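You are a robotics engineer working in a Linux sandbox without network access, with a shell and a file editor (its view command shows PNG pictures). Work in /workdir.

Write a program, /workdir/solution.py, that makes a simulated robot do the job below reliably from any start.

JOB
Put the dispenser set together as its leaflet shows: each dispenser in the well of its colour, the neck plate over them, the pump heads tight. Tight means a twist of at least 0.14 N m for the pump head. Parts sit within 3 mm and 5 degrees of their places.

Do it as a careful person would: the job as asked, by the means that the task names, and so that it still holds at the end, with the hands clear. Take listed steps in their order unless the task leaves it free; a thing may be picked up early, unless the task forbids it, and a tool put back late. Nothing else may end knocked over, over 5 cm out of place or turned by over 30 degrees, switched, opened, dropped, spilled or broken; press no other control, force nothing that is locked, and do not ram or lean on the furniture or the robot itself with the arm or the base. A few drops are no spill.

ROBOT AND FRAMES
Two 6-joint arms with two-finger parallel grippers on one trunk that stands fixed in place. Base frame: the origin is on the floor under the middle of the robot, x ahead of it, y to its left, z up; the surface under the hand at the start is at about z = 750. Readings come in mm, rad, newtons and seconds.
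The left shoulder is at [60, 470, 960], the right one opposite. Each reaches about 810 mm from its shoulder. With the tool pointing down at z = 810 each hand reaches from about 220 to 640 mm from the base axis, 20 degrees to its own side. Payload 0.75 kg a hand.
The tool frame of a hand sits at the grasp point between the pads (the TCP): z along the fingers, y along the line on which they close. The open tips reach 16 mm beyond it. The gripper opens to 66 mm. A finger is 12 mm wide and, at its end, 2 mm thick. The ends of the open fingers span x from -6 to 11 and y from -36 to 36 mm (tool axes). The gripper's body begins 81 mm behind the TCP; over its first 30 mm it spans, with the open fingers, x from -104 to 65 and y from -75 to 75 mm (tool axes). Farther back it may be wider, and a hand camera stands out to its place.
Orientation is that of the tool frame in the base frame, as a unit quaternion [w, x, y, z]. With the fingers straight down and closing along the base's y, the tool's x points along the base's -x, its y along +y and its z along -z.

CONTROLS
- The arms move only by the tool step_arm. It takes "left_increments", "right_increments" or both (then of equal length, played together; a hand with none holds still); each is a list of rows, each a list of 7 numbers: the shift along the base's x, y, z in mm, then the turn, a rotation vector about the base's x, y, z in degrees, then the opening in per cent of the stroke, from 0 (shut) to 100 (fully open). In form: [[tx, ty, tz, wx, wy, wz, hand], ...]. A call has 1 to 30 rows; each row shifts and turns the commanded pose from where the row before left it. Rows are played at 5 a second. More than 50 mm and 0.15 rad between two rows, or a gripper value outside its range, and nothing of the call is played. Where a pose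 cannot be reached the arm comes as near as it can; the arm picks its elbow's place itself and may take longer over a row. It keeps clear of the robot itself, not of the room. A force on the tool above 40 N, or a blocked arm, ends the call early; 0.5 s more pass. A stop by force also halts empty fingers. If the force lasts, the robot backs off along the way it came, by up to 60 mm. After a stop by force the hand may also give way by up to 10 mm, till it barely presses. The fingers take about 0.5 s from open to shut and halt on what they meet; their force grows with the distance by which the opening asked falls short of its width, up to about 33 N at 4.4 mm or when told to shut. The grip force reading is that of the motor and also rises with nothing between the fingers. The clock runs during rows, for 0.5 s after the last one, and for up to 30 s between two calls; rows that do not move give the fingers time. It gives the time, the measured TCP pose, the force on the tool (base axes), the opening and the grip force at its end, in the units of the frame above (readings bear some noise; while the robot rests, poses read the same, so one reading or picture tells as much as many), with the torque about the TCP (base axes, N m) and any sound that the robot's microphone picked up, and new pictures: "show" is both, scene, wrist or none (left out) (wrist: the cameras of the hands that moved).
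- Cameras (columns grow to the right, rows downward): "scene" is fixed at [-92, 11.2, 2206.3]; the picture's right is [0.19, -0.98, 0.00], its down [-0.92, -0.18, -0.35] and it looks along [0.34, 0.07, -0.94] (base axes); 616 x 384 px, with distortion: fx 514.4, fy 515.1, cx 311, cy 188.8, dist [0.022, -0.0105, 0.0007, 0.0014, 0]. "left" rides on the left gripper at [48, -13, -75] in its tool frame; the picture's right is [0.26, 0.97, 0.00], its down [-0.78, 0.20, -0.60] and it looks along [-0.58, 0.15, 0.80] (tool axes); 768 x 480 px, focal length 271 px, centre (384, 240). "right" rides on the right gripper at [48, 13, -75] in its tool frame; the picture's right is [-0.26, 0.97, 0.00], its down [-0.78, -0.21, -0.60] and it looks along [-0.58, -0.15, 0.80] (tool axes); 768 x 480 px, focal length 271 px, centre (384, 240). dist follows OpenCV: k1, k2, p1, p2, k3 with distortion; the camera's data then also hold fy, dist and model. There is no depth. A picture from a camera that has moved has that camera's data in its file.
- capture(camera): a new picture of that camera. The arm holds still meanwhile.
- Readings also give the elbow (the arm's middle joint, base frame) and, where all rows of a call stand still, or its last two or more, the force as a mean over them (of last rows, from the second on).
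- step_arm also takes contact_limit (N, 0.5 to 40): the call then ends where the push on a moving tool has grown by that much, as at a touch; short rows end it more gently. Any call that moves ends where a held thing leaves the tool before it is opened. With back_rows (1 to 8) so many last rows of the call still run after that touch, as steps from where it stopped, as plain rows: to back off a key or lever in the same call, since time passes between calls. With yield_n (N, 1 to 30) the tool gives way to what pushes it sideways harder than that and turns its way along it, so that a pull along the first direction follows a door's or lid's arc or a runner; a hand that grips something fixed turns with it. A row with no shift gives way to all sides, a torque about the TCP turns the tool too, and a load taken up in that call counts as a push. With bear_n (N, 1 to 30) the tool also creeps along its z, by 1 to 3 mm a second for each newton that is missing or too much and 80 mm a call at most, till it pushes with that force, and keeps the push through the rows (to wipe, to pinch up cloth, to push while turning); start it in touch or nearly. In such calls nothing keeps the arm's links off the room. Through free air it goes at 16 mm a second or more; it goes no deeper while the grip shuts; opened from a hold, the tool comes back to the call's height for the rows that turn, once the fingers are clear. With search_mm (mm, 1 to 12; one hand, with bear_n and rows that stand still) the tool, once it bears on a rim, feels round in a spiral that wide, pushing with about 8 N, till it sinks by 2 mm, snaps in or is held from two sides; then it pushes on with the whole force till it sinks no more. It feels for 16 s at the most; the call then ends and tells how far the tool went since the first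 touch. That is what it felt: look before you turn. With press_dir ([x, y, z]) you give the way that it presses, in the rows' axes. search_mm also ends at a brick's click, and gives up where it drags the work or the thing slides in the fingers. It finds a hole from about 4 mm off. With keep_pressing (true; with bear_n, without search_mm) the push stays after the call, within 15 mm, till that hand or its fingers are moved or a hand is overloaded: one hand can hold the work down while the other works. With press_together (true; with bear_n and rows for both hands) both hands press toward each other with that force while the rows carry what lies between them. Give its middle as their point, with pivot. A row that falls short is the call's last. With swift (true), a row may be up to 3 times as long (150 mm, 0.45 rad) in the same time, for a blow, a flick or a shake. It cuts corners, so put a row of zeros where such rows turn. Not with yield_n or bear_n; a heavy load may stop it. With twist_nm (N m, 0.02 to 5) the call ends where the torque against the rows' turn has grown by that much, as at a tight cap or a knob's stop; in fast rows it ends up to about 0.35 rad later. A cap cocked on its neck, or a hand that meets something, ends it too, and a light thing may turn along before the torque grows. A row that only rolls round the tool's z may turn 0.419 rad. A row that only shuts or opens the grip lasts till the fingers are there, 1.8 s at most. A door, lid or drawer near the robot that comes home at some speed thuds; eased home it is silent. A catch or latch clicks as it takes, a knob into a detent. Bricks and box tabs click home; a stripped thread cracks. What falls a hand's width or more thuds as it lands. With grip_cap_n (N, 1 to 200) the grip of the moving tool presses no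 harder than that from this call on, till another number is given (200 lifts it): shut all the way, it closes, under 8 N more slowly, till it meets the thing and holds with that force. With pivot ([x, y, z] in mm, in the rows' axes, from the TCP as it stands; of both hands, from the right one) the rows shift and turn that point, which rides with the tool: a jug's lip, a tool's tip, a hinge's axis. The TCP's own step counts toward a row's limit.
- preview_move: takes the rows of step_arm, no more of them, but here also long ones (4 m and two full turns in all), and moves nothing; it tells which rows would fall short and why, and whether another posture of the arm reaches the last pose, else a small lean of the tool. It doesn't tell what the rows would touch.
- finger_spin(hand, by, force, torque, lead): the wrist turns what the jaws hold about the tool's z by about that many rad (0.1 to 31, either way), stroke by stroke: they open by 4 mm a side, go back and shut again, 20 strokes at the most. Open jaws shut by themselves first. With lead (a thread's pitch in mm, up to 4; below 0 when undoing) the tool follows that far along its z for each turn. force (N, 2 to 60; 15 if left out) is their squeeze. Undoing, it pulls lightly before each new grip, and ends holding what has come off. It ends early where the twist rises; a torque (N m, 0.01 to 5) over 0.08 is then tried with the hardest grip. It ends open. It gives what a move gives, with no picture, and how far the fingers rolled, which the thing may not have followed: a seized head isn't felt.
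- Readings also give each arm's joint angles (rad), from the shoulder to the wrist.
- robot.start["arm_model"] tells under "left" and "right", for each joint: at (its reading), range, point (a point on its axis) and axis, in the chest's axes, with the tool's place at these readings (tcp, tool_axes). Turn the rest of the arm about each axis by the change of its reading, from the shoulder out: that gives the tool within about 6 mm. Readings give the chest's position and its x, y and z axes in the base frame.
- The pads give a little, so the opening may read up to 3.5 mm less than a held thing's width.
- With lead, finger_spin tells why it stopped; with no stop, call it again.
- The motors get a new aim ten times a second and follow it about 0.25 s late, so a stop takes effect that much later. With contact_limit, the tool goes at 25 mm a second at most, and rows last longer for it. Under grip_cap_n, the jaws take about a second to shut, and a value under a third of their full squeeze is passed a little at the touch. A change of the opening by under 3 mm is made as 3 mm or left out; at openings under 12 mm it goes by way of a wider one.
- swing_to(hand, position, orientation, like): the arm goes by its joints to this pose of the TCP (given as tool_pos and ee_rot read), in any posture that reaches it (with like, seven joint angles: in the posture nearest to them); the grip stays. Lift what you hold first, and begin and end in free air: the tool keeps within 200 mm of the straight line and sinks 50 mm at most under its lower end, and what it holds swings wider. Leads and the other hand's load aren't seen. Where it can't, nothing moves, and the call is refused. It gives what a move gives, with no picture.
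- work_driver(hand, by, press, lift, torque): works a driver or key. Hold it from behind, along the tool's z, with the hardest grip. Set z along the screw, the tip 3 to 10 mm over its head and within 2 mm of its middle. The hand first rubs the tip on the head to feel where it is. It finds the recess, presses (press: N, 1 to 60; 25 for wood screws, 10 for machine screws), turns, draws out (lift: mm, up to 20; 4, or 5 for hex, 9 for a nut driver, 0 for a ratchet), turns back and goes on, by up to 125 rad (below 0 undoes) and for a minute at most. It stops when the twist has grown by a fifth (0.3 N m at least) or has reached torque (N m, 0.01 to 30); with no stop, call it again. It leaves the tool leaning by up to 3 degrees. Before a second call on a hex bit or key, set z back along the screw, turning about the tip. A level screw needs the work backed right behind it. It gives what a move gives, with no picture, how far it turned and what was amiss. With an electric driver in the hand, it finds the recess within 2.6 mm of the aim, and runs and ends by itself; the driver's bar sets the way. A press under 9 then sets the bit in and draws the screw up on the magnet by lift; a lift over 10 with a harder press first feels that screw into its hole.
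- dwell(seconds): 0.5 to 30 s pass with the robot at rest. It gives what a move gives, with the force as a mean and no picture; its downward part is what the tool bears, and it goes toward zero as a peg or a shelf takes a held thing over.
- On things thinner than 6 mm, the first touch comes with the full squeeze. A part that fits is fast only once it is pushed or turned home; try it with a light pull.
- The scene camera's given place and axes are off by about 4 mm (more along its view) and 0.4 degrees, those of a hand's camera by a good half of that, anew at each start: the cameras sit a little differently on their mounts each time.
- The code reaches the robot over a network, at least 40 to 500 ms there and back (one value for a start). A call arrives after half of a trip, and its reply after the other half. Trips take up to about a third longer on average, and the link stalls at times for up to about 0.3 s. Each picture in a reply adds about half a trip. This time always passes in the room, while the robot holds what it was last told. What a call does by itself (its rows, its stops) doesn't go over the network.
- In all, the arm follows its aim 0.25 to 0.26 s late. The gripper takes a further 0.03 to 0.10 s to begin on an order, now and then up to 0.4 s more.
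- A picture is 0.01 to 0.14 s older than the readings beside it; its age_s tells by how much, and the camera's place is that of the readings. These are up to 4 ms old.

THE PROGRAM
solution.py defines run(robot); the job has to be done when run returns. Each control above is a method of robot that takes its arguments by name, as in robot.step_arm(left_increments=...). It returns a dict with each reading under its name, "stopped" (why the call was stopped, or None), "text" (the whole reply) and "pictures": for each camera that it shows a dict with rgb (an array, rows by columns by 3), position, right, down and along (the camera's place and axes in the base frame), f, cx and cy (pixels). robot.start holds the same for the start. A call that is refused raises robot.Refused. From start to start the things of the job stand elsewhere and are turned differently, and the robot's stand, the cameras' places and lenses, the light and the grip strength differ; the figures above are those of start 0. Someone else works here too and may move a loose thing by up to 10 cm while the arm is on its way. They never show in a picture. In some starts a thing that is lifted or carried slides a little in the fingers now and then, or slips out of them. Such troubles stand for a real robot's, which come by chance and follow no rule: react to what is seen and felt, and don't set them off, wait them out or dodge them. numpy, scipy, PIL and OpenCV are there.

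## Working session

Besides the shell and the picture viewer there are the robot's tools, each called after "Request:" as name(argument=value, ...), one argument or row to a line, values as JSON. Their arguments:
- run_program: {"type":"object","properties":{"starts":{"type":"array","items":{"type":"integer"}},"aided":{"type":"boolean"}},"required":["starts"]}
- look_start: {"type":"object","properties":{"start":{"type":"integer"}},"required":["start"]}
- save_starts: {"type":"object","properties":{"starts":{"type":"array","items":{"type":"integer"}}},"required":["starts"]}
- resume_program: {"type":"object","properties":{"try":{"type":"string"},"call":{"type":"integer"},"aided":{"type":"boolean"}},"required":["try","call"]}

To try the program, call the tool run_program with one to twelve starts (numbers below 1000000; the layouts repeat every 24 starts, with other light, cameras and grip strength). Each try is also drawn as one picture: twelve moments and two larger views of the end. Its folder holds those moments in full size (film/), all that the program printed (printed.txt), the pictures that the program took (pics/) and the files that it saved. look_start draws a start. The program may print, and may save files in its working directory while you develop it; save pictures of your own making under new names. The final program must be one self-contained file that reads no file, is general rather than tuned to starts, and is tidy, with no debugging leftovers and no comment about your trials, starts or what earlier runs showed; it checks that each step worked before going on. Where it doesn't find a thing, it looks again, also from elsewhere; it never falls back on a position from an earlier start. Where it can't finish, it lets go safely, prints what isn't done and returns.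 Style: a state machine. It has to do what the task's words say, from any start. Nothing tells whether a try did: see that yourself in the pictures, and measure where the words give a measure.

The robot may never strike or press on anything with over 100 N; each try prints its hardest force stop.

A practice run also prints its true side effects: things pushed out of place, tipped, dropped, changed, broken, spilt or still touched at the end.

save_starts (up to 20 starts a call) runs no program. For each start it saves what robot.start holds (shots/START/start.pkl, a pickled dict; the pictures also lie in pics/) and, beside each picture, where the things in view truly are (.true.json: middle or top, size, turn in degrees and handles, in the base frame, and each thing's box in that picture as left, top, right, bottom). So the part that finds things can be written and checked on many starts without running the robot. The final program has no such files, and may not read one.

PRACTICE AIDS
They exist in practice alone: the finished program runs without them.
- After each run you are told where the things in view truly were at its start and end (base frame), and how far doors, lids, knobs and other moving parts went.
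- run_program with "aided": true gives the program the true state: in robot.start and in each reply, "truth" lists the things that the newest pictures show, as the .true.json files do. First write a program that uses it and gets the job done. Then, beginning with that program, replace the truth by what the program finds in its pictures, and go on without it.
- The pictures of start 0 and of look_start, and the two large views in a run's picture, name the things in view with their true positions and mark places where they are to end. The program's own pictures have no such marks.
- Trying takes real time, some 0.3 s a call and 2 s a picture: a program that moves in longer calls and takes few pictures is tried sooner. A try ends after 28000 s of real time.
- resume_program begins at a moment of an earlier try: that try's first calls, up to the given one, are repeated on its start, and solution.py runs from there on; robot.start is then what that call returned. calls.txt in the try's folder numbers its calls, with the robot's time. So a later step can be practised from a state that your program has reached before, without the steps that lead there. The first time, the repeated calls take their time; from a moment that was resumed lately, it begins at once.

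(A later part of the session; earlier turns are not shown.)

```bash
cd /workdir && wc -l src/*.py dev/wrap.py && cat mk.sh
```

```text
   105 src/a_geom.py
    83 src/b_kin.py
   322 src/c_shapes.py
    78 src/d_view.py
   130 src/e_cal.py
    64 src/f_terrain.py
   139 src/g_find.py
   103 src/g_fit.py
    99 src/h_room.py
   283 src/i_arm.py
   242 src/j_eyes.py
   218 src/k_plan.py
   235 src/l_job.py
   108 dev/wrap.py
  2209 total
#!/bin/sh
# dev build; "./mk.sh final" gives the plain program
cd /workdir
if [ "$1" = final ]; then cat src/*.py | grep -v '# DEV' > solution.py; else cat src/*.py dev/wrap.py "$@" > solution.py; fi
python3 -m py_compile solution.py
```

```bash
cd /workdir && cat src/a_geom.py src/b_kin.py src/c_shapes.py
```

```text
import collections
import copy
import enum
import itertools

import cv2
import numpy as np
from scipy import ndimage, sparse
from scipy.sparse.csgraph import connected_components
from scipy.spatial.distance import cdist
from scipy.spatial.transform import Rotation

# ---------------------------------------------------------------- geometry
# Lengths are in mm, angles in rad, and a pose is a 4 x 4 matrix.

X, Y, Z = np.eye(3)
DEG = np.pi / 180
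norm = np.linalg.norm


def unit(v):
    return v / np.maximum(norm(v, axis=-1, keepdims=True), 1e-9)


def rot(vector):
    return Rotation.from_rotvec(vector).as_matrix()


def rotvec(matrix):
    return Rotation.from_matrix(matrix).as_rotvec()


def spin(axis, angle):
    """Rotation matrices about coordinate axis 0, 1 or 2."""
    angle = np.asarray(angle, float)
    i, j = (axis + 1) % 3, (axis + 2) % 3
    m = np.zeros(angle.shape + (3, 3))
    m[..., axis, axis] = 1
    m[..., i, i] = m[..., j, j] = np.cos(angle)
    m[..., j, i] = np.sin(angle)
    m[..., i, j] = -m[..., j, i]
    return m


def pose(place=(0, 0, 0), axes=np.eye(3)):
    place = np.asarray(place, float)
    t = np.zeros(np.broadcast_shapes(place.shape[:-1], axes.shape[:-2]) + (4, 4))
    t[..., :3, :3], t[..., :3, 3], t[..., 3, 3] = axes, place, 1
    return t


def inv(t):
    axes = np.swapaxes(t[..., :3, :3], -1, -2)
    return pose(-(axes @ t[..., :3, 3:])[..., 0], axes)


def apply(t, points):
    points = np.asarray(points, float)
    if points.ndim == 1:
        return t[..., :3, :3] @ points + t[..., :3, 3]
    return points @ np.swapaxes(t[..., :3, :3], -1, -2) + t[..., None, :3, 3]


def shifted(t, shift):
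    return pose(t[..., :3, 3] + shift, t[..., :3, :3])


def backed(t, distance):
    return t @ pose(-distance * Z)


def nudged(t, step):
    """The pose after a shift and a turn about its own origin, in base axes."""
    return pose(t[:3, 3] + step[:3], rot(step[3:]) @ t[:3, :3])


def gap(a, b):
    """The step that nudges pose a to pose b."""
    return np.r_[b[:3, 3] - a[:3, 3], rotvec(b[:3, :3] @ a[:3, :3].T)]


def size(step):
    """A step's length, with a degree counting as much as 1.2 mm."""
    return max(norm(step[:3]), 70 * norm(step[3:]))


def frame(z, y):
    """Axes with the given z, and y as near to the given one as can be."""
    z = unit(np.asarray(z, float))
    x = unit(np.cross(y, z))
    return np.stack(np.broadcast_arrays(x, np.cross(z, x), z), -1)


def angle(a, b):
    return np.arccos(np.clip(np.sum(unit(a) * unit(b), -1), -1, 1))


def wrap(a, period=2 * np.pi):
    return (a + period / 2) % period - period / 2


def heading(v):
    return np.arctan2(v[..., 1], v[..., 0])


# -------------------------------------------------------------- kinematics
# Joints: base turn, shoulder, elbow, forearm roll, wrist bend, tool roll.

SIDES = ("left", "right")
SIGN = {"left": 1, "right": -1}
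SHOULDER = {side: np.array([60.0, 470.0 * SIGN[side], 960.0]) for side in SIDES}
UPPER_ARM, FOREARM, HAND = np.array([59.55, 0.0, 300.0]), 300.0, 199.7
LOWEST = np.array([-3.05, -1.81, 0.42, -3.05, 0.25, -3.05])
HIGHEST = np.array([3.05, 1.22, 3.10, 3.05, 2.19, 3.05])
SAG = np.array([0, 1.3, 1.6, 0, 0, 0])  # how far the joints hang below their aims, in units of their friction
FULL_OPENING = 66.0
DOWN = np.diag([-1.0, 1.0, -1.0])


def chain(side, q):
    """The tool's pose, and a point on each joint's axis and its direction."""
    q = np.moveaxis(np.asarray(q, float), -1, 0)
    base = spin(2, q[0])
    upper = base @ spin(1, q[1])
    fore = upper @ spin(1, q[2])
    rolled = fore @ spin(2, q[3])
    tool = rolled @ spin(1, q[4]) @ spin(2, q[5])
    elbow = SHOULDER[side] + upper @ UPPER_ARM
    wrist = elbow + FOREARM * fore[..., 2]
    shoulder = np.broadcast_to(SHOULDER[side], elbow.shape)
    points = np.stack([shoulder, shoulder, elbow, wrist, wrist, wrist], -2)
    axes = np.stack([base[..., 2], base[..., 1], base[..., 1],
                     fore[..., 2], rolled[..., 1], tool[..., 2]], -2)
    return pose(wrist + HAND * tool[..., 2], tool), points, axes


def forward(side, q):
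    return chain(side, q)[0]


def jacobian(side, q, point=(0, 0, 0)):
    """How a point of the tool shifts, and how the tool turns, with each joint."""
    tool, points, axes = chain(side, q)
    return np.c_[np.cross(axes, apply(tool, point) - points), axes].T


def friction(side, q):
    """How far each joint's aim leads it while it moves."""
    return np.array([2.3, 0.032 * stretch(side, backed(forward(side, q), 110)[:3, 3]), 6.5, 3, 2.7, 2]).clip(2) / 1000


def inverse(side, t):
    """Joint angles for tool poses, with the elbow up and the wrist bent down."""
    wrist = t[..., :3, 3] - HAND * t[..., :3, 2] - SHOULDER[side]
    upper, offset = norm(UPPER_ARM), np.arctan2(UPPER_ARM[0], UPPER_ARM[2])
    cosine = (np.sum(wrist ** 2, -1) - upper ** 2 - FOREARM ** 2) / (2 * upper * FOREARM)
    bend = np.arccos(np.clip(cosine, -1, 1))
    q1 = heading(wrist)
    q2 = (np.arctan2(norm(wrist[..., :2], axis=-1), wrist[..., 2]) - offset
          - np.arctan2(FOREARM * np.sin(bend), upper + FOREARM * np.cos(bend)))
    q3 = bend + offset
    m = np.swapaxes(spin(2, q1) @ spin(1, q2 + q3), -1, -2) @ t[..., :3, :3]
    return np.stack([q1, q2, q3, np.arctan2(m[..., 1, 2], m[..., 0, 2]),
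                     np.arccos(np.clip(m[..., 2, 2], -1, 1)),
                     np.arctan2(m[..., 2, 1], -m[..., 2, 0])], -1)


def leeway(q):
    """How far joints stay from their limits, the wrist from the base, the hand
    from the forearm, and the elbow from sticking out beside the robot."""
    lean = q[..., 1]
    elbow = UPPER_ARM[0] * np.cos(lean) + UPPER_ARM[2] * np.sin(lean)
    wrist = elbow + FOREARM * np.sin(lean + q[..., 2])
    return np.min([np.minimum(q - LOWEST, HIGHEST - q).min(-1), (wrist - 70) / FOREARM,
                   np.maximum(1.8 - q[..., 4], 2.3 - abs(q[..., 5])),
                   (125 + elbow * abs(np.sin(q[..., 0]))) / FOREARM], 0)


def stretch(side, points):
    """The level distance of points from a shoulder."""
    return norm((points - SHOULDER[side])[..., :2], axis=-1)


def slack(side, t):
    """The leeway of tool poses; it is negative out of reach."""
    return leeway(inverse(side, t))


# ------------------------------------------------------------------ shapes
# A solid is a row: centre, half sizes, and 1 if it is a rod along z, 0 if a box.
# An edge sample is a row: point and direction. A ball is a row: centre and radius.

TABLE_Z = 750.0


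def box(x0, x1, y0, y1, z0, z1):
    return [(x0 + x1) / 2, (y0 + y1) / 2, (z0 + z1) / 2,
            abs(x1 - x0) / 2, abs(y1 - y0) / 2, abs(z1 - z0) / 2, 0]


def rod(radius, z0, z1):
    return [0, 0, (z0 + z1) / 2, radius, radius, (z1 - z0) / 2, 1]


def line(a, b, step=4.0):
    a, b = np.array(a, float), np.array(b, float)
    count = max(int(norm(b - a) / step), 1)
    return np.c_[a + np.outer((np.arange(count) + 0.5) / count, b - a), [unit(b - a)] * count]


def loop(corners, step=4.0):
    return np.vstack([line(a, b, step) for a, b in zip(corners, [*corners[1:], corners[0]])])


def ring(radius, z, x=0.0, y=0.0, count=16):
    turn = spin(2, np.linspace(0, 2 * np.pi, count, endpoint=False))
    return np.c_[radius * turn[:, :, 0] + [x, y, z], turn[:, :, 1]]


def level_frame(x0, x1, y0, y1, z, step=4.0):
    return loop([(x0, y0, z), (x1, y0, z), (x1, y1, z), (x0, y1, z)], step)


def box_edges(x0, x1, y0, y1, z0, z1, step=4.0):
    return np.vstack([level_frame(x0, x1, y0, y1, z, step) for z in (z0, z1)]
                     + [line((x, y, z0), (x, y, z1), step) for x in (x0, x1) for y in (y0, y1)])


def skin(solid, step, radius=0.0):
    """Balls spread over a solid's surface."""
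    centre, half = np.array(solid[:3]), np.array(solid[3:6])
    ticks = [np.linspace(-1, 1, int(np.ceil(2 * h / step)) + 1) for h in half]
    grid = np.array(list(itertools.product(*ticks)))
    grid = grid[abs(grid).max(1) == 1]
    if solid[6]:
        grid[:, :2] = unit(grid[:, :2]) * abs(grid[:, :2]).max(1, keepdims=True)
    return np.c_[centre + grid * half, np.full(len(grid), radius)]


def carried(t, balls):
    return np.c_[apply(t, balls[:, :3]), balls[:, 3]]


class Body:
    """Solids at a pose, which block both motion and sight."""

    def __init__(self, solids, at):
        self.solids, self.pose = np.array(solids, float), at
        self.extent = (abs(self.solids[:, :3]) + self.solids[:, 3:6]).max(0)

    @property
    def place(self):
        return self.pose[:3, 3]

    def at(self, where):
        twin = copy.copy(self)
        twin.pose = where
        return twin

    def distance(self, points, far=110.0):
        """Signed distances of points from the body, up to far."""
        local = apply(inv(self.pose), points.reshape(-1, 3))
        result = np.full(len(local), far)
        near = np.flatnonzero((abs(local) < self.extent + far).all(1))
        local = local[near]
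        for solid in self.solids:
            out = abs(local - solid[:3]) - solid[3:6]
            if solid[6]:
                out = np.c_[np.hypot(local[:, 0], local[:, 1]) - solid[3], out[:, 2]]
            length = norm(np.maximum(out, 0), axis=1) + np.minimum(out.max(1), 0)
            result[near] = np.minimum(result[near], length)
        return result.reshape(points.shape[:-1])

    def hides(self, points, eye, grow=0.0):
        """Which points the body hides from the eye."""
        back = inv(self.pose)
        start = apply(back, points)
        way = apply(back, eye) - start + 1e-7
        hidden = np.zeros(way.shape[:-1], bool)
        for solid in self.solids:
            p, half = start - solid[:3], solid[3:6] + grow
            a, b = (-half - p) / way, (half - p) / way
            enter, leave = np.minimum(a, b).max(-1), np.maximum(a, b).min(-1)
            if solid[6]:
                speed = np.sum(way[..., :2] ** 2, -1)
                middle = -np.sum(p[..., :2] * way[..., :2], -1) / speed
                chord = middle ** 2 - (np.sum(p[..., :2] ** 2, -1) - half[0] ** 2) / speed
                chord = np.sqrt(np.maximum(chord, 0))
                enter, leave = np.maximum(enter, middle - chord), np.minimum(leave, middle + chord)
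            hidden |= np.maximum(enter, 0) < np.minimum(leave, 1)
        return hidden


# Slices through a finger, in tool axes: z, least x, greatest x, thickness.
FINGER = np.array([(-75, -33, 30, 28), (-42, -26, 25, 26), (-30, -21, 21, 23),
                   (-22, -17, 18, 18), (0, -7, 12, 10), (16, -1, 9, 2)], float)
PALM = [box(-35, 25, -75, 75, -100, -76), box(-104, -35, -28, 30, -135, -90),
        box(25, 66, -26, 26, -105, -70)]
WRIST = rod(45, -HAND - 30, -100)
PALM_BALLS = np.vstack([skin(solid, 16, 3) for solid in PALM]
                       + [[(0, 0, z, 50) for z in (-130, -165, -200)]])
PLATFORM = Body([box(-400, 180, -800, 800, 780, 835), box(-70, 165, 360, 580, 835, 1010),
                 box(-70, 165, -580, -360, 835, 1010)], pose())


def finger_slice(z):
    return [np.interp(z, FINGER[:, 0], column) for column in FINGER.T[1:]]


def finger_points(sign, opening, levels, shares=(0, 1)):
    points = []
    for z in levels:
        x0, x1, thickness = finger_slice(z)
        points += [(x0 + share * (x1 - x0), sign * (opening / 2 + y), z)
                   for share in shares for y in (0, thickness)]
    return np.array(points)


def hand_balls(opening):
    levels = [16, 12, 8, 4, 0, -5, -10, -16, -22, -30, -38, -48, -60]
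    fingers = np.vstack([finger_points(s, opening, levels, (0, 0.33, 0.67, 1)) for s in (1, -1)])
    return np.vstack([np.c_[fingers, np.zeros(len(fingers))], PALM_BALLS])


def arm_bodies(side, tool, opening):
    """The hand, forearm and upper arm as bodies."""
    solids = PALM + [WRIST]
    for sign, (z0, z1) in itertools.product((1, -1), itertools.pairwise([-76, -35, -18, -6, 6, 16])):
        x0, x1, thickness = finger_slice(z0)
        solids.append(box(x0, x1, sign * opening / 2, sign * (opening / 2 + thickness), z0, z1))
    joints = chain(side, inverse(side, tool))[1][1:4]
    return [Body(solids, tool)] + [Body([rod(45, -40, norm(b - a) + 40)], pose(a, frame(b - a, Z + 0.01)))
                                   for a, b in itertools.pairwise(joints)]


# ------------------------------------------------------------------- parts

WELLS = (-58.0, 0.0, 58.0)
COLOURS = ("teal", "orange", "purple")


def lattice(xs, ys, zs):
    return np.array(list(itertools.product(xs, ys, zs)), float)


def holds(spots, turns, pitches, depths):
    """Poses of a part in the tool frame that have its spots between the pads."""
    pads = np.array([3.5, 0, 0]) + np.multiply.outer(depths, Z)
    return pose(pads) @ inv(pose(spots, spin(2, turns * DEG) @ spin(1, pitches * DEG) @ DOWN))


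class Part(Body):
    """A thing of known shape; its pose is None while it has not been found.

    Its marks tell which tint to expect where: tint, weight, points. A weight
    below zero is for points that should not show the tint. ALIKE lists the
    moves that the marks can hardly tell apart. STOPS are the heights over its
    seat at which it is lined up, below CAUGHT the seat guides it, and TIP is
    the z at which it enters. Its grips are random holds with widths and costs.
    """

    SOLIDS = EDGES = marks = None
    ALIKE, TIP = [pose()], 0.0
    name, well = "", 0.0

    def __init__(self):
        super().__init__(self.SOLIDS, None)
        self.balls = np.vstack([skin(solid, max(self.extent) / 5) for solid in self.SOLIDS])
        self.corners = np.vstack([skin(solid, max(solid[3:6]) * (2 - 1.5 * solid[6]))[:, :3] for solid in self.SOLIDS])

    def outline(self, eye):
        """Edge samples in the room, with the rods' flanks as seen from the eye."""
        edges, local = [self.EDGES], apply(inv(self.pose), eye)
        for _, _, z, radius, _, half, _ in self.solids[self.solids[:, 6] == 1]:
            spread = np.arccos(min(radius / max(norm(local[:2]), 1e-6), 1))
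            for sign in (1, -1):
                flank = radius * spin(2, heading(local) + sign * spread)[:, 0]
                edges.append(line(flank + (z - half) * Z, flank + (z + half) * Z, 3.0))
        edges = np.vstack(edges)
        return apply(self.pose, edges[:, :3]), edges[:, 3:] @ self.pose[:3, :3].T


class Board(Part):
    """The work board with its block; the origin lies on its top."""

    name = "work board"
    HOLES = (-60, 0, 60)
    SOLIDS = [box(-250, 250, -120, 120, -8, 0), box(185, 225, -90, 90, 0, 62)]
    EDGES = np.vstack([box_edges(-250, 250, -120, 120, -8, 0, 12), box_edges(185, 225, -90, 90, 0, 62, 8),
                       *[ring(4, 62, 205, y, 8) for y in HOLES]])
    ALIKE = [pose(), pose(axes=spin(2, np.pi))]
    marks = [("brown", 1, level_frame(-240, 240, -110, 110, 0, 50)),
             ("brown", 0.5, lattice((-150, 0, 150), (-60, 60), [0])),
             ("brown", -1, level_frame(-260, 260, -130, 130, 0, 50))]

    @property
    def block(self):
        return Body(self.solids[1:], self.pose)


class Caddy(Part):
    """Its wells lie along x, and their coloured labels face -y."""

    name = "caddy"
    SOLIDS = [box(-87, 87, -29, 29, -21, 18.6), box(-87, 87, -29, -25, 18, 21), box(-87, 87, 25, 29, 18, 21)]
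    EDGES = np.vstack([box_edges(-87, 87, -29, 29, -21, 21, 6),
                       *[level_frame(x - 22.5, x + 22.5, -22.5, 22.5, 18.6, 6) for x in WELLS]])
    ALIKE = [pose(x * X) for x in sorted(WELLS, key=abs)]
    marks = [("grey", 1, level_frame(-84, 84, -26, 26, 20, 20)),
             ("grey", -0.6, level_frame(-94, 94, -36, 36, 20, 24))]

    def grips(self, random, count, exact):
        x, z, pitch = random.uniform((-80, 0, -65), (80, 12, 65), (count, 3)).T
        return (holds(np.c_[x, 0 * x, z], random.choice((0, 180), count), pitch, 9),
                np.full(count, 58.0), 0.2 * z + 0.03 * abs(pitch))


class Bottle(Part):
    SOLIDS = [box(-21.4, 21.4, -21.4, 21.4, -55.5, 30.7), rod(10.5, 31, 56)]
    STOPS, CAUGHT, TIP = (38.0,), 35.0, -55.5
    LABEL = np.array([(22, -17.4, -14), (22, 17.4, -14), (22, 17.4, 23), (22, -17.4, 23)])
    EDGES = np.vstack([box_edges(-21.4, 21.4, -21.4, 21.4, -55.5, 30.7, 5), ring(10.5, 56), ring(7.8, 56),
                       *map(loop, LABEL @ spin(2, np.arange(4) * np.pi / 2))])
    ALIKE = [pose(axes=spin(2, a * DEG)) for a in (0, 30, 60)] + [pose(-z * Z, spin(0, np.pi)) for z in (10, 25)]

    def __init__(self, colour):
        super().__init__()
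        self.name = colour + " dispenser"
        self.marks = [(colour, 0.8, lattice((-18, 18), (-18, 18), (-50, -25, 0, 27))),
                      (colour, 0.2, lattice([0], [0], (42, 52))),
                      (colour, -0.3, np.vstack([ring(29, z, count=4) for z in (-40, 20)])),
                      (colour, -0.3, lattice((-17, 17), (-17, 17), (-65, 44)))]

    def grips(self, random, count, exact):
        """By the upper half; anywhere if it need not go into a well."""
        z, pitch = random.uniform((-4, 0) if exact else (-48, 0), (20, 80 if exact else 165), (count, 2)).T
        best = 14 * self.pose[2, 2] - 6
        return (holds(np.outer(z, Z), random.choice((0, 90, 180, 270), count), pitch * random.choice((-1, 1), count), 3),
                np.full(count, 44.0), 0.25 * abs(z - best) + 0.05 * pitch * exact)


class Neck(Part):
    """The top of a bottle, in the bottle's frame."""

    name = "neck"
    SOLIDS, TIP = [rod(10.5, 41, 56)], 56.0
    EDGES = np.vstack([ring(10.5, 56, count=24), ring(7.8, 56)])


class Plate(Part):
    name = "neck plate"
    SOLIDS = [box(-87, 87, -21, 21, -4, 4)]
    EDGES = np.vstack([box_edges(-87, 87, -21, 21, -4, 4, 5), *[ring(12.5, 4, x) for x in WELLS]])
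    marks = [("grey", 1, lattice((-82, -38, -20, 20, 38, 82), (-16, 16), [3])),
             ("grey", -0.4, level_frame(-94, 94, -28, 28, 3, 28)),
             ("grey", -0.2, lattice(WELLS, [0], [3]))]
    ALIKE, STOPS, CAUGHT = Caddy.ALIKE, (30.0,), 16.0

    def grips(self, random, count, exact):
        x, pitch = random.uniform((-78, -50), (78, 50), (count, 2)).T
        z = 5 * abs(np.sin(pitch * DEG)) - 2.6
        return (holds(np.c_[x, 0 * x, z], random.choice((0, 180), count), pitch, 16),
                np.full(count, 42.0), 0.1 * abs(x) + 0.06 * abs(pitch))


class Pump(Part):
    """Along its z: tube, collar, stem and head; the nozzle points along x."""

    name = "pump head"
    SOLIDS = [rod(2.6, -46, 5.5), rod(14.4, 5.5, 25.2), rod(3.3, 25.2, 36.2), rod(8.8, 36.2, 46),
              box(0, 24, -2.4, 2.4, 40.4, 45.4)]
    EDGES = np.vstack([ring(14.4, 5.5), ring(14.4, 25.2), ring(8.8, 36.2, count=10), ring(8.8, 46, count=10),
                       ring(1.3, -46, count=6), box_edges(9, 24, -2.4, 2.4, 40.4, 45.4)])
    marks = [("black", 0.3, lattice((-7, 7), (-7, 7), (8, 22))),
             ("black", 0.15, lattice((0, 12, 20), [0], [42])),
             ("white", 0.35, lattice([0], [0], np.arange(-42, 0, 7))),
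             ("grey", 0.2, lattice([0], [0], np.arange(-40, 45, 12))),
             ("black", -0.3, np.vstack([ring(23, 15, count=6), ring(12, -8, count=4)])),
             ("white", -0.3, np.vstack([ring(11, z, count=4) for z in (-36, -16)] + [ring(2, -56, count=2)]))]
    STOPS, CAUGHT, TIP, COLLAR = (67.0, 14.0), 22.0, 5.5, 28.8

    def grips(self, random, count, exact):
        """By the collar; by the tube too if it need not be held exactly."""
        z, turn, pitch, depth = random.uniform((-28, 0, -80, 2), (-5, 360, 80, 11), (count, 4)).T
        tube = (random.random(count) < 0.4) & (not exact)
        pitch, depth = np.where(tube, [np.sign(pitch) * 55 + pitch * 0.9, 9 + depth * 0.4], [pitch, depth])
        return (holds(np.outer(np.where(tube, z, 15.5), Z), turn, pitch, depth), np.where(tube, 5.2, self.COLLAR),
                np.where(tube, 6 - 0.1 * z, 0.3 * depth + 0.04 * abs(pitch)))


class Group(Part):
    """Parts taken together as one rigid thing."""

    def __init__(self, parts, origin, name="room"):
        self.name, self.pose, self.parts = name, origin, parts
        self.members = [part.at(inv(origin) @ part.pose) for part in parts]
        self.balls = np.vstack([carried(part.pose, part.balls) for part in self.members])
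        self.corners = np.vstack([apply(part.pose, part.corners) for part in self.members])
        self.extent = abs(self.corners).max(0)

    def placed(self):
        return [part.at(self.pose @ part.pose) for part in self.members]

    def outline(self, eye):
        return map(np.vstack, zip(*[part.outline(eye) for part in self.placed()]))

    def hides(self, points, eye, grow=0.0):
        return np.any([part.hides(points, eye, grow) for part in self.placed()], 0)
```

```bash
cd /workdir && cat src/h_room.py src/i_arm.py
```

```text
# -------------------------------------------------------------- the room

# Heights of the parts' origins over the caddy's when they sit; a pump head before it is screwed down.
SEAT_HEIGHT = {Bottle: 43.0, Plate: 79.0, Pump: 84.0}
THREAD_PITCH, THREAD_TURNS = 3.0, 2


class Room:
    """What is known of the things on the table, and how much space they leave."""

    def __init__(self):
        self.board, self.caddy, self.plate = Board(), Caddy(), Plate()
        self.bottles = [Bottle(colour) for colour in COLOURS]
        self.pumps = [Pump() for _ in WELLS]
        self.pieces = [*self.bottles, self.plate, *self.pumps]
        self.parts = [self.board, self.caddy, *self.pieces]
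        self.terrain = Terrain()
        self.surveyed, self.unsure = False, True

    def known(self, *but):
        return [part for part in self.parts if part.pose is not None and part not in but]

    def seats(self, part):
        """The poses at which a piece sits in the set, whether they are free or not."""
        wells, count = {Bottle: ([part.well], 4), Plate: ([0], 2), Pump: (WELLS, 24)}[type(part)]
        return self.caddy.pose @ np.array([pose([x, 0, SEAT_HEIGHT[type(part)]], spin(2, 2 * np.pi * k / count))
                                           for x in wells for k in range(count)])

    def seat(self, part):
        """The seat nearest to the piece."""
        return min(self.seats(part), key=lambda seat: norm(gap(part.pose, seat) * [1, 1, 1, 10, 10, 10]))

    def niches(self, part):
        """Poses at which a part sits in or round others that are known."""
        if part is self.caddy:
            return [bottle.pose @ pose(axes=spin(2, turn)) @ pose([x, 0, -SEAT_HEIGHT[Bottle]])
                    for bottle in self.bottles if abs(apply(inv(self.board.pose), bottle.place)[2] - 64) < 4
                    for turn in (0, np.pi / 2) for x in WELLS]
        if self.caddy.pose is None or part is self.board:
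            return []
        holes = [self.board.pose @ pose([205, y, 56]) for y in Board.HOLES if part in self.pumps]
        return [*self.seats(part)[::24], *holes]

    def sits(self, part):
        """Whether a piece is in its seat, which leaves it hardly any play; a pump head, straight on a thread."""
        if part.pose is None or self.caddy.pose is None:
            return False
        off = gap(self.seat(part), part.pose)
        if isinstance(part, Pump):
            return norm(off[:2]) < 4.5 and -12 < off[2] < 4 and norm(off[3:5]) < 6.5 * DEG
        return norm(off[:2]) < 6 and abs(off[2]) < 5 and norm(off[3:]) < 6.5 * DEG

    def on_neck(self, part):
        """Whether a piece is a pump head with its tube in a bottle, be it straight or cocked on the rim."""
        if not isinstance(part, Pump) or part.pose is None or self.caddy.pose is None:
            return False
        off = gap(self.seat(part), part.pose)
        return norm(off[:2]) < 10 and -12 < off[2] < Pump.CAUGHT and norm(off[3:5]) < 25 * DEG

    def assembly(self):
        parts = [part for part in self.pieces if self.sits(part) or self.on_neck(part)]
        return Group([self.caddy, *parts], self.caddy.pose, "caddy")

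    def loose(self):
        return [part for part in self.pieces if part.pose is not None and not self.sits(part) and not self.on_neck(part)]

    def move_assembly(self, where):
        """Puts the caddy, with all that it holds, level at a pose."""
        motion = pose(where[:3, 3], frame(self.board.pose[:3, 2], where[:3, 1])) @ inv(self.caddy.pose)
        for part in self.assembly().parts:
            part.pose = motion @ part.pose

    def height(self, points):
        """How far points are over the board or table, or, while unsure, over what may stand there."""
        if self.unsure:
            return points[..., 2] - (TABLE_Z + 135)
        local = apply(inv(self.board.pose), points)
        return local[..., 2] + np.clip((abs(local[..., :2]) - self.board.extent[:2]).max(-1) - 3, 0, 8)

    def space(self, tools, balls, bodies, grazing=False):
        """The least distance from everything of balls that ride on each tool pose.

        When grazing, mere points may come close to the board and table.
        """
        points = apply(tools, balls[:, :3])
        height = self.height(points) * np.where(grazing & (balls[:, 3] == 0), 60, 1)
        distance = np.minimum(height, self.terrain.distance(points))
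        for body in [PLATFORM, *bodies]:
            distance = np.minimum(distance, (body.block if body is self.board else body).distance(points))
        return (distance - balls[:, 3]).min(-1)

    def arm_space(self, side, joints, balls, bodies, grazing=False):
        """The same for arm postures, with the forearm."""
        tools, points, axes = chain(side, joints)
        forearms = pose(points[..., 2, :], frame(axes[..., 3, :], axes[..., 2, :]))
        sleeve = np.array([(0, 0, z, 45) for z in np.linspace(0, FOREARM, 7)])
        return np.minimum(self.space(tools, balls, bodies, grazing), self.space(forearms, sleeve, bodies))


# ---------------------------------------------------------------- the arms

TOUCH, STRAIN = 4.0, 25.0  # N against a motion: that bear out a contact, and that end it in any case
CARE = np.array([1, 1, 0.45, 45, 45, 45])  # how much the errors of a pose count
APPROACH = 50.0  # how far behind a grasp the straight approach begins
RELEASE = 12.0  # how much wider the fingers open to let go


class Setback(Exception):
    """A step did not work out, so that the robot has to look and think again."""


class Arm:
    """Moves one arm in the room's true frame, and keeps its readings.

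    A joint sticks till its aim leads it by its friction; lead tells, from -1
    to 1, how much of that dead band each joint's aim has taken up. The bias is
    what the last picture showed to be left of the tool's error in this posture.
    """

    def __init__(self, robot, side, calibration, room):
        self.robot, self.side, self.calibration, self.room = robot, side, calibration, room
        self.note(robot.start)
        self.lead, self.aimed, self.bias, self.asked_opening = np.zeros(6), np.zeros(6), pose(), FULL_OPENING
        self.other = self.load = self.hold = self.mount = None
        self.claims, self.goal = [], self.read
        self.random = np.random.default_rng(SIDES.index(side))

    def note(self, reply):
        def get(key):
            return np.array(reply[f"{self.side}_{key}"], float)

        joints = np.delete(get("joint angles"), 2)
        joints[[0, 3, 5]] *= -SIGN[self.side]
        self.read = pose(get("tool_pos"), forward(self.side, joints)[:3, :3])
        self.force, self.torque, self.opening = get("contact_force"), get("ft_torque"), float(get("opening"))

    @property
    def tool(self):
        return self.bias @ self.calibration.true_tool(self.side, self.read)

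    @property
    def joints(self):
        return inverse(self.side, self.tool)

    def bodies(self):
        return arm_bodies(self.side, self.tool, self.opening)

    def balls(self):
        load = [carried(self.hold, self.load.balls)] if self.load else []
        return np.vstack([hand_balls(self.opening), *load])

    def obstacles(self):
        """The parts, and the other arm both where it is and where it is about to go."""
        claimed = [body for tool in self.other.claims for body in arm_bodies(self.other.side, tool, FULL_OPENING)]
        return self.room.known(self.load) + self.other.bodies() + claimed

    def view(self, picture):
        view = View(self.side, picture, self.read, self.opening, self.other.bodies(), self.calibration)
        self.mount = view.mount
        return view

    def look(self):
        """A new view, lined up with the known things in it."""
        view = self.view(self.robot.capture(camera=self.side)["pictures"][self.side])
        if self.room.surveyed:
            loads, origin = [arm.load for arm in (self, self.other) if arm.load], pose(apply(self.tool, 60 * Z))
            scene = Group(self.room.known(*loads), origin)
            if fit(scene, [view], loads, freedom(1.5, 0.25)) > FAIR:
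                self.bias = origin @ inv(scene.pose)
            view.locate(self.calibration, self.bias)
        return view

    def play(self, changes):
        """Plays rows that change the joints' aims, each counted from now."""
        before = inverse(self.side, self.read)
        aim = before + (self.lead - SAG) * friction(self.side, before)
        rows = [[*step[:3], *step[3:] / DEG, 100 * self.asked_opening / FULL_OPENING]
                for step in itertools.starmap(gap, itertools.pairwise(forward(self.side, [aim, *(aim + changes)])))]
        for start in range(0, len(rows), 30):
            reply = self.robot.step_arm(**{self.side + "_increments": np.array(rows[start:start + 30]).tolist()})
            self.note(reply)
            if self.load:
                self.load.pose = self.tool @ self.hold
            if reply["stopped"]:
                self.lead = SAG.clip(0, 1)
                raise Setback(f"the {self.side} arm was stopped: {reply['stopped']}")
        moved, self.aimed = inverse(self.side, self.read) - before, self.aimed + changes[-1]
        self.lead = np.where(moved * np.sign(changes[-1]) > 0.012, np.sign(moved),
                             np.clip(self.lead + (changes[-1] - moved) / friction(self.side, before), -1, 1))

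    def grip(self, opening):
        self.asked_opening = min(opening, FULL_OPENING)
        self.play(np.zeros((3, 6)))

    def take_up(self, change):
        """Most of the dead band that the joints' aims have to cross to make a change."""
        band = friction(self.side, self.joints)
        return 0.8 * band * (np.sign(change) - self.lead) * np.clip(abs(change) / 0.004 - 0.5, 0, 1)

    def miss(self, tool):
        """The weighted error, at the load's lower end if there is one, and how the joints change it."""
        tip = apply(self.hold, self.load.TIP * Z) if self.load else np.zeros(3)
        return CARE * gap(self.tool @ pose(tip), tool @ pose(tip)), CARE[:, None] * jacobian(self.side, self.joints, tip)

    def way_to(self, tool):
        """The joints' change to a pose nearby; the jerky shoulder and elbow are not stirred for a trifle."""
        change, rates = inverse(self.side, tool) - self.joints, self.miss(tool)[1]
        jerks, ways = 0.8 - 0.4 * np.sign(change) * self.lead, []
        for spared in ([], [1], [2], [1, 2]):
            used = np.delete(np.arange(6), spared)
            way = np.zeros(6)
            way[used] = np.linalg.lstsq(rates[:, used], rates @ change)[0]
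            ways.append((norm(rates @ (change - way)) - jerks[spared].sum(), way))
        return min(ways, key=lambda item: item[0])[1]

    def glide(self, tool, stride=15.0, tolerance=1.1, patience=8.0):
        """Goes straight to a pose, making up for the soft joints; gives the distance left.

        It ends early where the aim has run on by patience while something holds
        the hand back, and never stays pressing on that.
        """
        if slack(self.side, tool) < -0.03:
            raise Setback("a pose is out of reach")
        start = self.goal if norm(self.miss(self.goal)[0]) < 3 else self.tool
        way, strain, self.goal = gap(start, tool), np.zeros(6), tool
        count, done = int(size(way) / stride) + 1, 0
        for _ in range(count + 6 + int(patience / stride)):
            if norm(self.miss(tool)[0]) < tolerance:
                break
            change = self.way_to(nudged(start, way * min((done + 1) / count, 1))) * (1 if done < count else 0.8)
            before, rates = self.joints, jacobian(self.side, self.joints)[:3]
            asked, rows = rates @ change, int(max(norm(rates @ change) / 7, abs(change).max() / 0.06)) + 1
            self.play(self.take_up(change) + np.outer(np.arange(1, rows + 1) / rows, change))
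            missed = change - (self.joints - before)
            stuck = rates @ missed @ asked > 0.5 * asked @ asked
            strain, done = missed + strain * stuck, done + (not stuck)
            lag, push = rates @ strain @ unit(asked), -self.force @ unit(asked)
            if push > STRAIN or lag > patience * (1 if push > TOUCH else 2):
                break
        if norm(self.miss(tool)[0]) > tolerance and norm(jacobian(self.side, self.joints)[:3] @ strain) > 3:
            self.play(-np.outer((0.5, 1), strain))
        return norm(gap(self.tool, tool)[:3])

    def drag(self, tool):
        """Glides against friction and then lets the joints unbend; gives the distance left."""
        relaxed = self.aimed - self.joints
        left = self.glide(tool, stride=10, tolerance=4, patience=70)
        self.play(np.outer((0.25, 0.5, 0.75, 1), relaxed - self.aimed + self.joints))
        return left

    def follow(self, postures):
        """Swings through free air, straight in the joints from each posture to the next."""
        pace, self.bias = 0.6 if self.load else 1.0, pose()
        for posture in postures:
            start = self.joints
            change = posture - start
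            bands = friction(self.side, start), friction(self.side, posture)
            change += (np.clip(change / 0.01, -0.8, 0.8) - SAG) * bands[1] - (self.lead - SAG) * bands[0]
            for count in itertools.count(2):
                shares = (1 - np.cos(np.linspace(0, np.pi, count + 1))) / 2
                path = forward(self.side, start + np.outer(shares, change))
                turns = rotvec(path[1:, :3, :3] @ path[:-1, :3, :3].transpose(0, 2, 1))
                if (norm(np.diff(path[:, :3, 3], axis=0), axis=1).max() < 45 * pace
                        and norm(turns, axis=1).max() < 0.14
                        and np.diff(shares).max() * abs(change).max() < 0.2):
                    break
            self.play(np.outer([*shares[1:], 1], change))
            if norm(gap(self.tool, forward(self.side, posture))[:3]) > 25:
                raise Setback("the arm did not get to the end of its way")

    def route(self, goal, margin=25.0):
        """Postures that lead to the goal's through free air, or None."""
        start, balls, bodies = self.joints, self.balls(), self.obstacles()

        def free(a, b):
            count = int(np.sum(abs(b - a) * [600, 600, 450, 220, 220, 100]) / 25) + 2
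            postures = a + np.outer(np.linspace(0, 1, count), b - a)
            if leeway(postures).min() < min(leeway(start), leeway(goal), 0.05):
                return False
            space = self.room.arm_space(self.side, postures, balls, bodies)
            ramp = np.arange(count) * 2.0
            return np.all(space >= np.minimum(margin, np.minimum(space[0] + ramp, space[-1] + ramp[::-1]) - 3))

        def raised(posture, share):
            lift = self.random.normal(0, 0.12, 6) - self.random.uniform(0, 1) * np.array([0, 0.6, 0.2, 0, 0, 0])
            return np.clip(posture + share * lift, LOWEST + 0.08, HIGHEST - 0.08)

        for attempt in range(80):
            stops = [[], [(start + goal) / 2], [start, goal]][attempt and 1 + attempt // 4 % 2]
            stops = [raised(stop, 0.2 + attempt / 70) for stop in stops]
            if stops and self.room.arm_space(self.side, np.array(stops), balls, bodies).min() < margin:
                continue
            if all(itertools.starmap(free, itertools.pairwise([start, *stops, goal]))):
                return [*stops, goal]
        return None

    def roomy(self, tool):
        """The lowest pose over the given one from which the arm can swing freely."""
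        inward = unit((SHOULDER[self.side] - tool[:3, 3]) * [1, 1, 0])
        tools = shifted(tool, np.array([rise * (Z + lean * inward) for rise in range(0, 140, 15) for lean in (0, 0.25)]))
        space = self.room.space(tools, self.balls(), self.obstacles())
        return tools[np.argmax(np.where(slack(self.side, tools) > 0.03, np.minimum(space, 25), -np.inf))]

    def withdraw(self):
        above = self.roomy(self.tool)
        if size(gap(self.tool, above)) > 1:
            self.glide(above, stride=25, tolerance=4)

    def travel(self, tool, tolerance=2.0):
        self.withdraw()
        above = self.roomy(tool)
        postures = slack(self.side, above) > 0 and self.route(inverse(self.side, above))
        if not postures:
            raise Setback("no free way for the arm")
        self.follow(postures)
        self.glide(above, tolerance=2 * tolerance)
        self.glide(tool, stride=20, tolerance=tolerance)

    def park(self):
        rest = pose([270, 400 * SIGN[self.side], 1080], DOWN)
        if norm(gap(self.tool, rest)[:3]) > 60:
            self.travel(rest, tolerance=20)

    def pinch(self, part, width):
        self.grip(0)
        if not width - 4.5 < self.opening < width + 3:
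            raise Setback(f"the fingers did not close on the {part.name}")

    def take(self, part, width):
        """Takes on a load, which slides to the middle between the fingers."""
        self.pinch(part, width)
        self.load, self.hold = part, inv(self.tool) @ part.pose
        self.hold[1, 3] = 0

    def holding(self):
        return self.load is not None and self.opening > 2

    def lift(self):
        """Raises the load clear of its place."""
        tools = [shifted(self.tool, rise * Z) for rise in (45, 25, 10, 0)]
        self.glide(max(tools, key=lambda tool: slack(self.side, tool) > 0), tolerance=4)
        self.withdraw()

    def let_go(self):
        """Opens the fingers a little, backs away along them and opens them wide."""
        if self.asked_opening == 0:
            self.grip(self.opening + RELEASE)
        self.load = None
        ways = [backed(self.tool, APPROACH), shifted(self.tool, 30 * Z), self.tool]
        self.glide(max(ways, key=lambda tool: slack(self.side, tool) > 0), tolerance=4)
        self.withdraw()
        self.grip(FULL_OPENING)
        self.claims = []

    def jiggle(self, width):
        """Shoves what lies loose between the fingers a little to either side."""
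        middle, reach = self.goal, (self.opening - width) / 2 + 2.6
        middle = shifted(middle, (self.tool - middle)[2, 3] * Z)
        for shift in (reach, -reach, 0):
            self.glide(middle @ pose(shift * Y), tolerance=1.3)

    def roll(self, turn):
        """Turns clockwise about the tool's axis, sinking with the thread; gives the twist against it."""
        self.goal = self.goal @ pose(turn * THREAD_PITCH / (2 * np.pi) * Z)
        change = 0.5 * self.way_to(self.goal) + turn * np.eye(6)[5]
        self.goal = self.goal @ pose(axes=spin(2, turn))
        self.play(np.outer(np.linspace(0, 1, int(abs(turn) / 0.125) + 2)[1:], change))
        return -self.torque @ self.read[:3, 2]

    def outlooks(self, target, near, far, lowest=45 * DEG, count=1200):
        """Reachable tool poses, with their eyes, that have the target above the fingers in the picture."""
        draw = self.random.uniform
        rise, turn = np.arcsin(draw(np.sin(lowest), 1, count)), draw(-np.pi, np.pi, count)
        back = (spin(2, turn) @ spin(1, -rise))[..., 0]
        eyes = target + back * draw(near, far, (count, 1))
        ray = np.c_[draw(-0.25, 0.25, count), draw(-0.58, -0.48, count), np.ones(count)]
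        axes = frame(-back, self.random.normal(size=(count, 3))) @ frame(ray, Y).transpose(0, 2, 1)
        tools = pose(eyes, axes) @ inv(self.calibration.true_mount(self.side, self.mount))
        keep = (slack(self.side, tools) > 0.1) & (abs(inverse(self.side, tools)[:, 3]) < 1.7)
        return tools[keep], eyes[keep]
```

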